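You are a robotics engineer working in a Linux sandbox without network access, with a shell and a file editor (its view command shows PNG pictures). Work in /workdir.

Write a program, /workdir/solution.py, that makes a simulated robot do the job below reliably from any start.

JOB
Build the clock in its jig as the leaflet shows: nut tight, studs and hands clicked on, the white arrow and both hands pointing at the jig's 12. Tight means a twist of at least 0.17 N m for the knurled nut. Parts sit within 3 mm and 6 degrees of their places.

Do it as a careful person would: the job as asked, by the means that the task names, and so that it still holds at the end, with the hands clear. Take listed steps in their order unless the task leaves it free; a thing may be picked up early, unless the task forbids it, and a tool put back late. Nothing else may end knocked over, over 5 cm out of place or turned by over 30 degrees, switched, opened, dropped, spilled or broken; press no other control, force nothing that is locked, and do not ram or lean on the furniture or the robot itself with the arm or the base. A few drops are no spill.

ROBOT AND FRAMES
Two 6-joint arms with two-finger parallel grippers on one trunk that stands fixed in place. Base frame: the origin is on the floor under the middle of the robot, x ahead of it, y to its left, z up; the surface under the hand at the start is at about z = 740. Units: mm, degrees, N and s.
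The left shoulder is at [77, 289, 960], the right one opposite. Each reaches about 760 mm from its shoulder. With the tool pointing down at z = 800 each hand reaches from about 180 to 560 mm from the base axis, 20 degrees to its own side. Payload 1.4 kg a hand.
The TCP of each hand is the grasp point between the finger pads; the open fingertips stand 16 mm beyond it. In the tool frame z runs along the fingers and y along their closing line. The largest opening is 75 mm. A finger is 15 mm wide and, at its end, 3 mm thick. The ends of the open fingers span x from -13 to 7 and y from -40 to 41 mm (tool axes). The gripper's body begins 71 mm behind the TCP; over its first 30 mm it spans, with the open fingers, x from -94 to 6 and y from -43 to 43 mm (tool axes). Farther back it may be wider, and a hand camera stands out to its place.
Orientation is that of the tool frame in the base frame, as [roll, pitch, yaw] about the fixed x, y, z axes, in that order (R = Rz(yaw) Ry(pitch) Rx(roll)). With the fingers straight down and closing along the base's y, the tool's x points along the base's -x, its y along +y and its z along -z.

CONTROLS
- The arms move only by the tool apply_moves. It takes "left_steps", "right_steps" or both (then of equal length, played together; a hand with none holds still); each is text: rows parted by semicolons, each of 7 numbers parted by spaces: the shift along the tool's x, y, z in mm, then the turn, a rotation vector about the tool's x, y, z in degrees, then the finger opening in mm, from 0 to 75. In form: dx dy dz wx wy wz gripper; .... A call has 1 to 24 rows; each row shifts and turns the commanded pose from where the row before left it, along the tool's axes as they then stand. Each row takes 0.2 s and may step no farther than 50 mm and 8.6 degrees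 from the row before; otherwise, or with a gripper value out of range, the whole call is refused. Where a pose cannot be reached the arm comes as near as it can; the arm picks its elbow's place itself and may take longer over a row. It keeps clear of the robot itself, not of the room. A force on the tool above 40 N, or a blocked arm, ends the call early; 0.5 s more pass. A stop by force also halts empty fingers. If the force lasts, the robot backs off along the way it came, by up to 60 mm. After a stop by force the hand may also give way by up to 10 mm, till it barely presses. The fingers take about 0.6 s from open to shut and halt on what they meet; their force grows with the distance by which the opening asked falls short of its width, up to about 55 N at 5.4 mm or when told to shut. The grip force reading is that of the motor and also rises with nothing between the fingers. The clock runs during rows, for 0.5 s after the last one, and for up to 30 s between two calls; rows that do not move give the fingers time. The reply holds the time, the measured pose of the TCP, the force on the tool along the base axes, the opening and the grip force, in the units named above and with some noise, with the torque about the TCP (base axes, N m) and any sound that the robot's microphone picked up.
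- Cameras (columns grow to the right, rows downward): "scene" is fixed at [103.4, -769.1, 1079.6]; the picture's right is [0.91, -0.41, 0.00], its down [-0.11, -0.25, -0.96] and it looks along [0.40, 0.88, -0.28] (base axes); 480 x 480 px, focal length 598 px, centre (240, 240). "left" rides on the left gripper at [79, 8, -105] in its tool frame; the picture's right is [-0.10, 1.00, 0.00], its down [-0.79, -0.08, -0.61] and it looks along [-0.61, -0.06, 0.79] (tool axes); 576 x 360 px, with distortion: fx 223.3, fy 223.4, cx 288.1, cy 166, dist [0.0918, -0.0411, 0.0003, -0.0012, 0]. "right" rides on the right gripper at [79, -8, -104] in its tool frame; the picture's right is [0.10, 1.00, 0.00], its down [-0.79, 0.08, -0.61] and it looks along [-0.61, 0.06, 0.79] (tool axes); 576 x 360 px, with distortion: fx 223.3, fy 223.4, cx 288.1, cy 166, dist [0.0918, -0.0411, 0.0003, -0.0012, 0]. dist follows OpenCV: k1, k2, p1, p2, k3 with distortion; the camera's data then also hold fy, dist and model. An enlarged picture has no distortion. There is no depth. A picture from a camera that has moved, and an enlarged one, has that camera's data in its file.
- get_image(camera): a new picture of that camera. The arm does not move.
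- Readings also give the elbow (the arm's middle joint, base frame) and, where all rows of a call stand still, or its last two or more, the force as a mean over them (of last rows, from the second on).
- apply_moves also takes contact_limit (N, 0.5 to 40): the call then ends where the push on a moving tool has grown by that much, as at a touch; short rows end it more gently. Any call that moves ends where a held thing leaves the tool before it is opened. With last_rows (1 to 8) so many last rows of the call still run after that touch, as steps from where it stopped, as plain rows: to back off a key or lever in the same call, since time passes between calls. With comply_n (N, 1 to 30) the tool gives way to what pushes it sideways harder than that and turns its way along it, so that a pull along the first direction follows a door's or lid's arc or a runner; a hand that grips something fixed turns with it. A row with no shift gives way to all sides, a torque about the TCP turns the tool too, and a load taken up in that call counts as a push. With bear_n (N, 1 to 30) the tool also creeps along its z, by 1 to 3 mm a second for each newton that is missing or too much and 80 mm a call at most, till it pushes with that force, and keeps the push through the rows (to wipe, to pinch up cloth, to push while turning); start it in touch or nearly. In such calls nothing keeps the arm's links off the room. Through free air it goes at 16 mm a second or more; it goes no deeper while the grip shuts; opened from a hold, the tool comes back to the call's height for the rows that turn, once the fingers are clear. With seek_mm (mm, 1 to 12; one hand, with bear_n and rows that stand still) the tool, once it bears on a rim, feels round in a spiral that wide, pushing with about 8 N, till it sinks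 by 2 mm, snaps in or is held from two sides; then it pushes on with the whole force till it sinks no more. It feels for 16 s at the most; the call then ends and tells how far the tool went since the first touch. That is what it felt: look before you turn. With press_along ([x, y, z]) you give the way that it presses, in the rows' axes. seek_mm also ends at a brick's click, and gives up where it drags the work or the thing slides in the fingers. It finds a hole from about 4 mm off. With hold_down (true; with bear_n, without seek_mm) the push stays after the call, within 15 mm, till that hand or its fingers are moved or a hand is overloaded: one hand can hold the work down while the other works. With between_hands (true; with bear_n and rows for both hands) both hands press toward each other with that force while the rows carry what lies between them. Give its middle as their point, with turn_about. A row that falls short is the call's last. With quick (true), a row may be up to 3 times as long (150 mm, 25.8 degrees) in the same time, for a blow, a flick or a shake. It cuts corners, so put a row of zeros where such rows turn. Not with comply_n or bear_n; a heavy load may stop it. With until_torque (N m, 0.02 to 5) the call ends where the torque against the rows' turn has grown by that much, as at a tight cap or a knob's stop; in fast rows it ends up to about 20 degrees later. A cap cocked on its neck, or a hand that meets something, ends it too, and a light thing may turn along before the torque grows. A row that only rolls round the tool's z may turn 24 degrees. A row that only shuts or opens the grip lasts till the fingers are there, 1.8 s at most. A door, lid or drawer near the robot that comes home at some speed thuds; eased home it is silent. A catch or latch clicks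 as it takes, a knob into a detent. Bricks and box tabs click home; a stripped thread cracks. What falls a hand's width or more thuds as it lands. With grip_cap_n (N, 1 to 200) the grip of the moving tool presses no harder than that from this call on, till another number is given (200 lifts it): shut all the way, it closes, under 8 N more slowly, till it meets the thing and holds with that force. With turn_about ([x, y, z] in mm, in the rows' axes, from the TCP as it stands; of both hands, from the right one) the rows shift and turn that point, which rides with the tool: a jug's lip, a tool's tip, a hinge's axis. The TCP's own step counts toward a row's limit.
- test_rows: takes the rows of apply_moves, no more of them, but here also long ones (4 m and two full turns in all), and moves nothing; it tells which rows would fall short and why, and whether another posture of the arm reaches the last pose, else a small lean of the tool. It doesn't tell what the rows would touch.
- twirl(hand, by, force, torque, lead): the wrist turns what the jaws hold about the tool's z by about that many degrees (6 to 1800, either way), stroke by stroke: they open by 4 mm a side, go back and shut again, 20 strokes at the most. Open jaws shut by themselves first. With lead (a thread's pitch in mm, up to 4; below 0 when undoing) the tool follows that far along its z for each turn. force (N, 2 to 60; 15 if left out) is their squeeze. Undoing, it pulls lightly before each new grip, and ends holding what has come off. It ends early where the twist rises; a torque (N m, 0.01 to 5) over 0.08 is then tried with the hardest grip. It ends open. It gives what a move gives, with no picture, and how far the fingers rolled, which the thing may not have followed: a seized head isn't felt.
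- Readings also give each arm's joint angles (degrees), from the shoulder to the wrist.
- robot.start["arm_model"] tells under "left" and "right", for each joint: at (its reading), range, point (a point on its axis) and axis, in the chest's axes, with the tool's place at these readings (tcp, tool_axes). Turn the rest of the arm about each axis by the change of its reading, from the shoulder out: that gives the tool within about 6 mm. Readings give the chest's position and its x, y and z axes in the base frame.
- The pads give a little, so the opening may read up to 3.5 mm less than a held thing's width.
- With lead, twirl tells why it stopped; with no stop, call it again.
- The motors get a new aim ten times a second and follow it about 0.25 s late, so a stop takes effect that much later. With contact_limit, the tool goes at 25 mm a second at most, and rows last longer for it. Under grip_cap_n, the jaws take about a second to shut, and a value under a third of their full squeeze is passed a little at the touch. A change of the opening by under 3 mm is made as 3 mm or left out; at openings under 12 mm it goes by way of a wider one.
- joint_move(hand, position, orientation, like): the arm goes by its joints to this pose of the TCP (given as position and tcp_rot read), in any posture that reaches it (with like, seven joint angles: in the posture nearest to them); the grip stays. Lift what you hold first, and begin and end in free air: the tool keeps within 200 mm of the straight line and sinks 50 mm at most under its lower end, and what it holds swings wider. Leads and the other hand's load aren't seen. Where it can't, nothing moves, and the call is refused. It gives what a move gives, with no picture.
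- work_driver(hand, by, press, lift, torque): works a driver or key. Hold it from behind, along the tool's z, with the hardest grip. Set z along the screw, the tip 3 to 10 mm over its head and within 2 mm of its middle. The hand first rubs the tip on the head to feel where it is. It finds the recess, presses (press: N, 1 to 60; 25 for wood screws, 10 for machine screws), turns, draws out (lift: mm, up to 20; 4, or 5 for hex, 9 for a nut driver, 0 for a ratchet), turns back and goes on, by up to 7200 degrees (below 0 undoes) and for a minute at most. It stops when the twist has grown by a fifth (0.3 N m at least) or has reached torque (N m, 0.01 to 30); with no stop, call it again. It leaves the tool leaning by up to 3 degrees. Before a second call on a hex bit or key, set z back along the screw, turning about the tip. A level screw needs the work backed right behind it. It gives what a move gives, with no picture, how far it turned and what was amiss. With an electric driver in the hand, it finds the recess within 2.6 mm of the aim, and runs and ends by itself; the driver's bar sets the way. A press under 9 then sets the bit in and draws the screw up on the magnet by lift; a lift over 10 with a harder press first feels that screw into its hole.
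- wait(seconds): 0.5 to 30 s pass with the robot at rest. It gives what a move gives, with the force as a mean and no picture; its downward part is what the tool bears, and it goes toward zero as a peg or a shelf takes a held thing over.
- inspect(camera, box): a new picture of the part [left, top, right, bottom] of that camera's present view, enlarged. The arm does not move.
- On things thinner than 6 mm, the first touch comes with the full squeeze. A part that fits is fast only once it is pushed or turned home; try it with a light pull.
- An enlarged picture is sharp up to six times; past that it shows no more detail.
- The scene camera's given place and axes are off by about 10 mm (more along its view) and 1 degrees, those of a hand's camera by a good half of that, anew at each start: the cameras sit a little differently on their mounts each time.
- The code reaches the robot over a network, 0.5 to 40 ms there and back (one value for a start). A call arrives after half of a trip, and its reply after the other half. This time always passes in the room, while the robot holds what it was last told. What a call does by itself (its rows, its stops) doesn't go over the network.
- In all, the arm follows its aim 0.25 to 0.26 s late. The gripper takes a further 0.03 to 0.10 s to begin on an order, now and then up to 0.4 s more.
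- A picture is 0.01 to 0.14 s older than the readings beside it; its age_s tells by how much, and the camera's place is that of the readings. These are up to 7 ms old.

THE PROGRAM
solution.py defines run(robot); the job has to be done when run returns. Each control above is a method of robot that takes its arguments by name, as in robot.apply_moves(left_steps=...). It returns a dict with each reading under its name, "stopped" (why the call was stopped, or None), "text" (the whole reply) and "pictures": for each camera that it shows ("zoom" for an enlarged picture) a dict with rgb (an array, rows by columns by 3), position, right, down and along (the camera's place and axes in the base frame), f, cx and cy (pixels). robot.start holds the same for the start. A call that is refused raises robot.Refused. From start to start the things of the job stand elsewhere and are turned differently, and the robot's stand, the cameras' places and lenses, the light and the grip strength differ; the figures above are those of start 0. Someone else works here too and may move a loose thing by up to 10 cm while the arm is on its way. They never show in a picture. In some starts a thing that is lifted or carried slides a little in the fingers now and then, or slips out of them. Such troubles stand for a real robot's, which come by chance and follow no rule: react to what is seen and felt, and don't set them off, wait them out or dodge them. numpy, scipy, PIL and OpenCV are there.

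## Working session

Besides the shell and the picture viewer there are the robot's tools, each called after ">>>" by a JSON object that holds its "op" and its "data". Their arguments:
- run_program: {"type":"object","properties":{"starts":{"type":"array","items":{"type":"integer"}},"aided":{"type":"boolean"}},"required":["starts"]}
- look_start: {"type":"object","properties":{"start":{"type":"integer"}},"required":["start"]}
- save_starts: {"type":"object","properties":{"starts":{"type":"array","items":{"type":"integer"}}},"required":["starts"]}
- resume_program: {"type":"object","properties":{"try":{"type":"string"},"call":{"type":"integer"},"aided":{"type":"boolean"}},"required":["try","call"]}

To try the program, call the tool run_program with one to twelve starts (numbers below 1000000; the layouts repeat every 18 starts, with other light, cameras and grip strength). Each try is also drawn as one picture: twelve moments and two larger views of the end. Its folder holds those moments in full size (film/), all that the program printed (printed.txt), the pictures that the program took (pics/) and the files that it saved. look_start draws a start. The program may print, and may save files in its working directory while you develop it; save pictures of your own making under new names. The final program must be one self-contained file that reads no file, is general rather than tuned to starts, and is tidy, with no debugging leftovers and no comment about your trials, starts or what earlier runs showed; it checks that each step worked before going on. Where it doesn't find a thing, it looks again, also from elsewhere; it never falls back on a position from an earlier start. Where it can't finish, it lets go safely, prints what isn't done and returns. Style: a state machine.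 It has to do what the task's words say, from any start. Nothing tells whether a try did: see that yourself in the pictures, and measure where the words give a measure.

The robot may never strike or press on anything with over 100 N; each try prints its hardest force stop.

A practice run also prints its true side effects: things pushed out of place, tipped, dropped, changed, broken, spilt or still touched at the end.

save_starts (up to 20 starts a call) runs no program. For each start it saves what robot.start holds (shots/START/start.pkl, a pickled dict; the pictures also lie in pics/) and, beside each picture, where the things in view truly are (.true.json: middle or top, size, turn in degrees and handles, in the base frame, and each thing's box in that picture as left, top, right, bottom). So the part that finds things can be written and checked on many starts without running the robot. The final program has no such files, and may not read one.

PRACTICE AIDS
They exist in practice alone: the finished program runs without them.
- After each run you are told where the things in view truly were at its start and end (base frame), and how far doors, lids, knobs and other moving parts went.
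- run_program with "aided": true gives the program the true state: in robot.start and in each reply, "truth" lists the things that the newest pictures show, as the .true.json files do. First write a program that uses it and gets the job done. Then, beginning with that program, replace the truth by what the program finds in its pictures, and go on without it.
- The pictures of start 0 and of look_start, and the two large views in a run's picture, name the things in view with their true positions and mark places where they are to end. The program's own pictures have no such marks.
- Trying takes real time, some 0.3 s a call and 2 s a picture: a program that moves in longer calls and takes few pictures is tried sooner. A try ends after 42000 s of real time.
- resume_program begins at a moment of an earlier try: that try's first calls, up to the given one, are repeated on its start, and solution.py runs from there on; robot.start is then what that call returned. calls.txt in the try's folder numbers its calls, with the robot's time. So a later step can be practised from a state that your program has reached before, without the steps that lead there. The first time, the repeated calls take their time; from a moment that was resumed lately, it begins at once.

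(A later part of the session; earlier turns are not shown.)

View /workdir/view/ends_087.png

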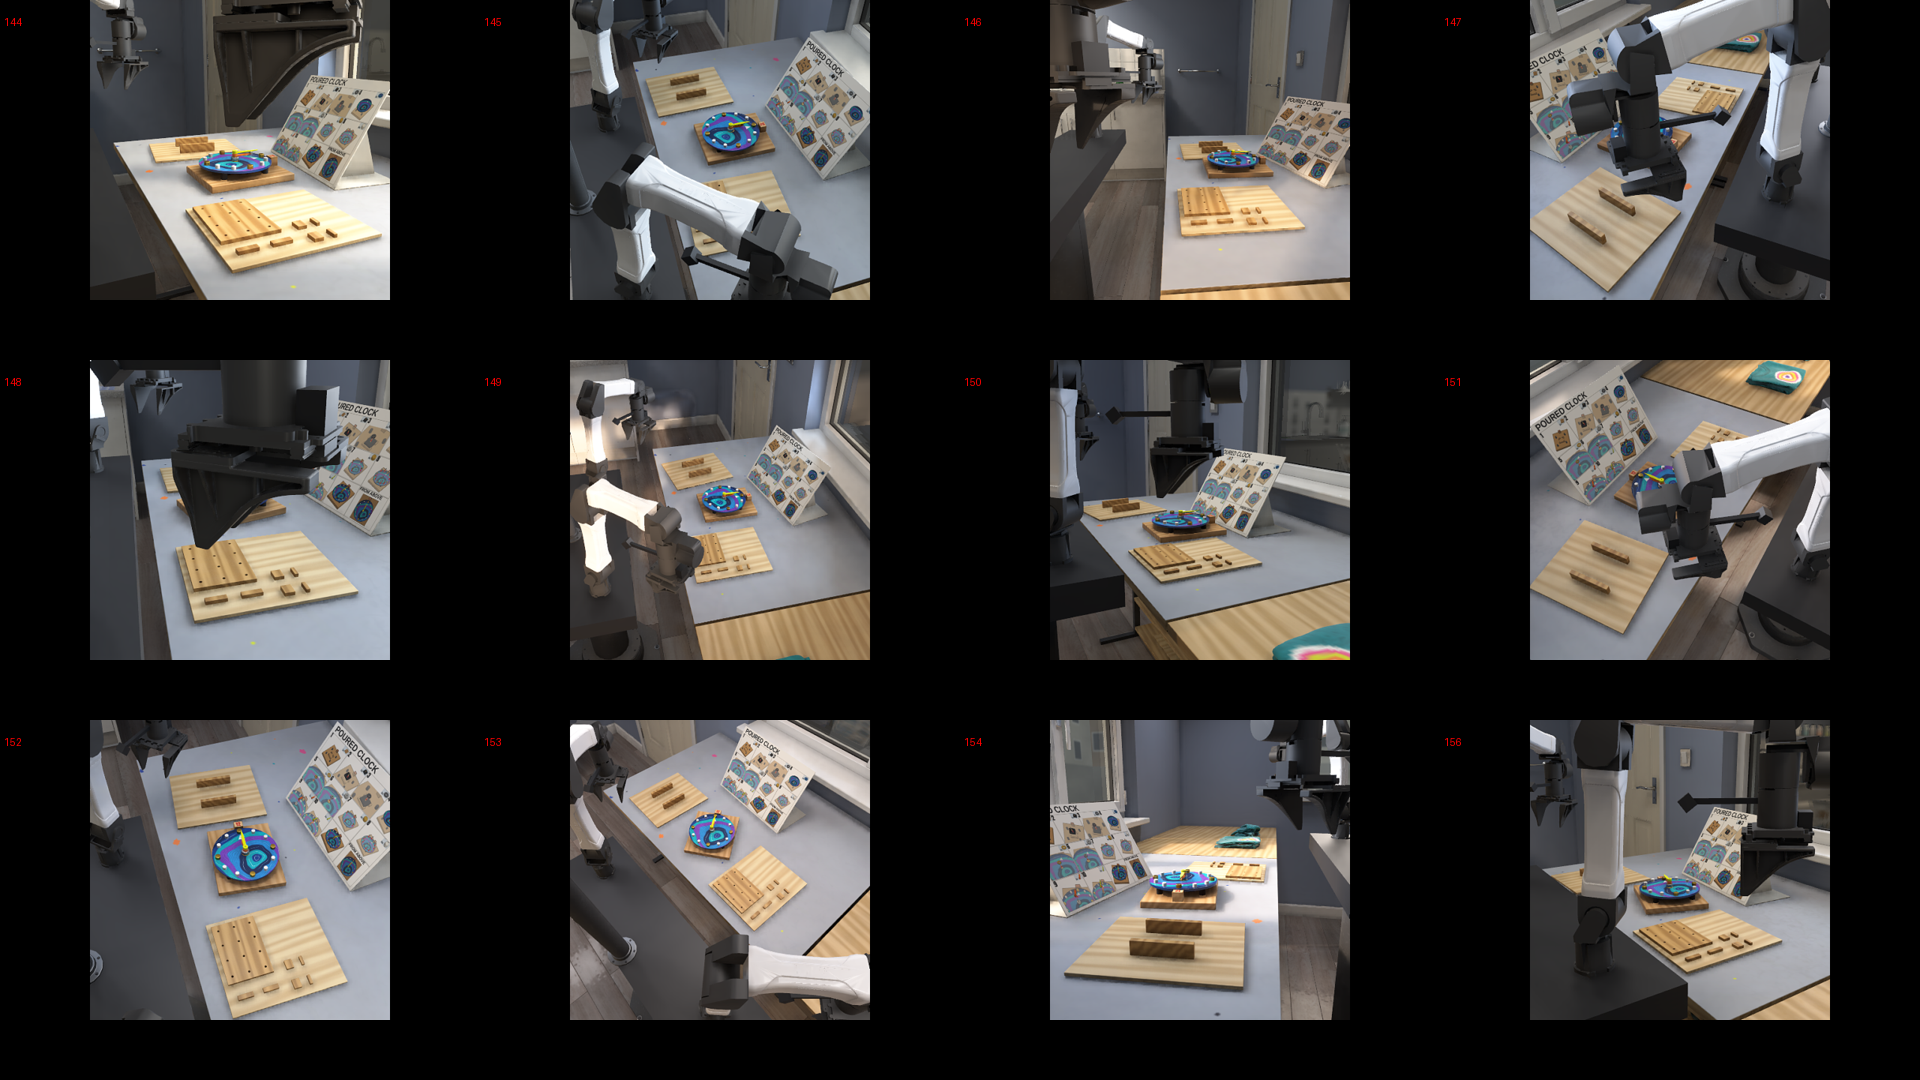

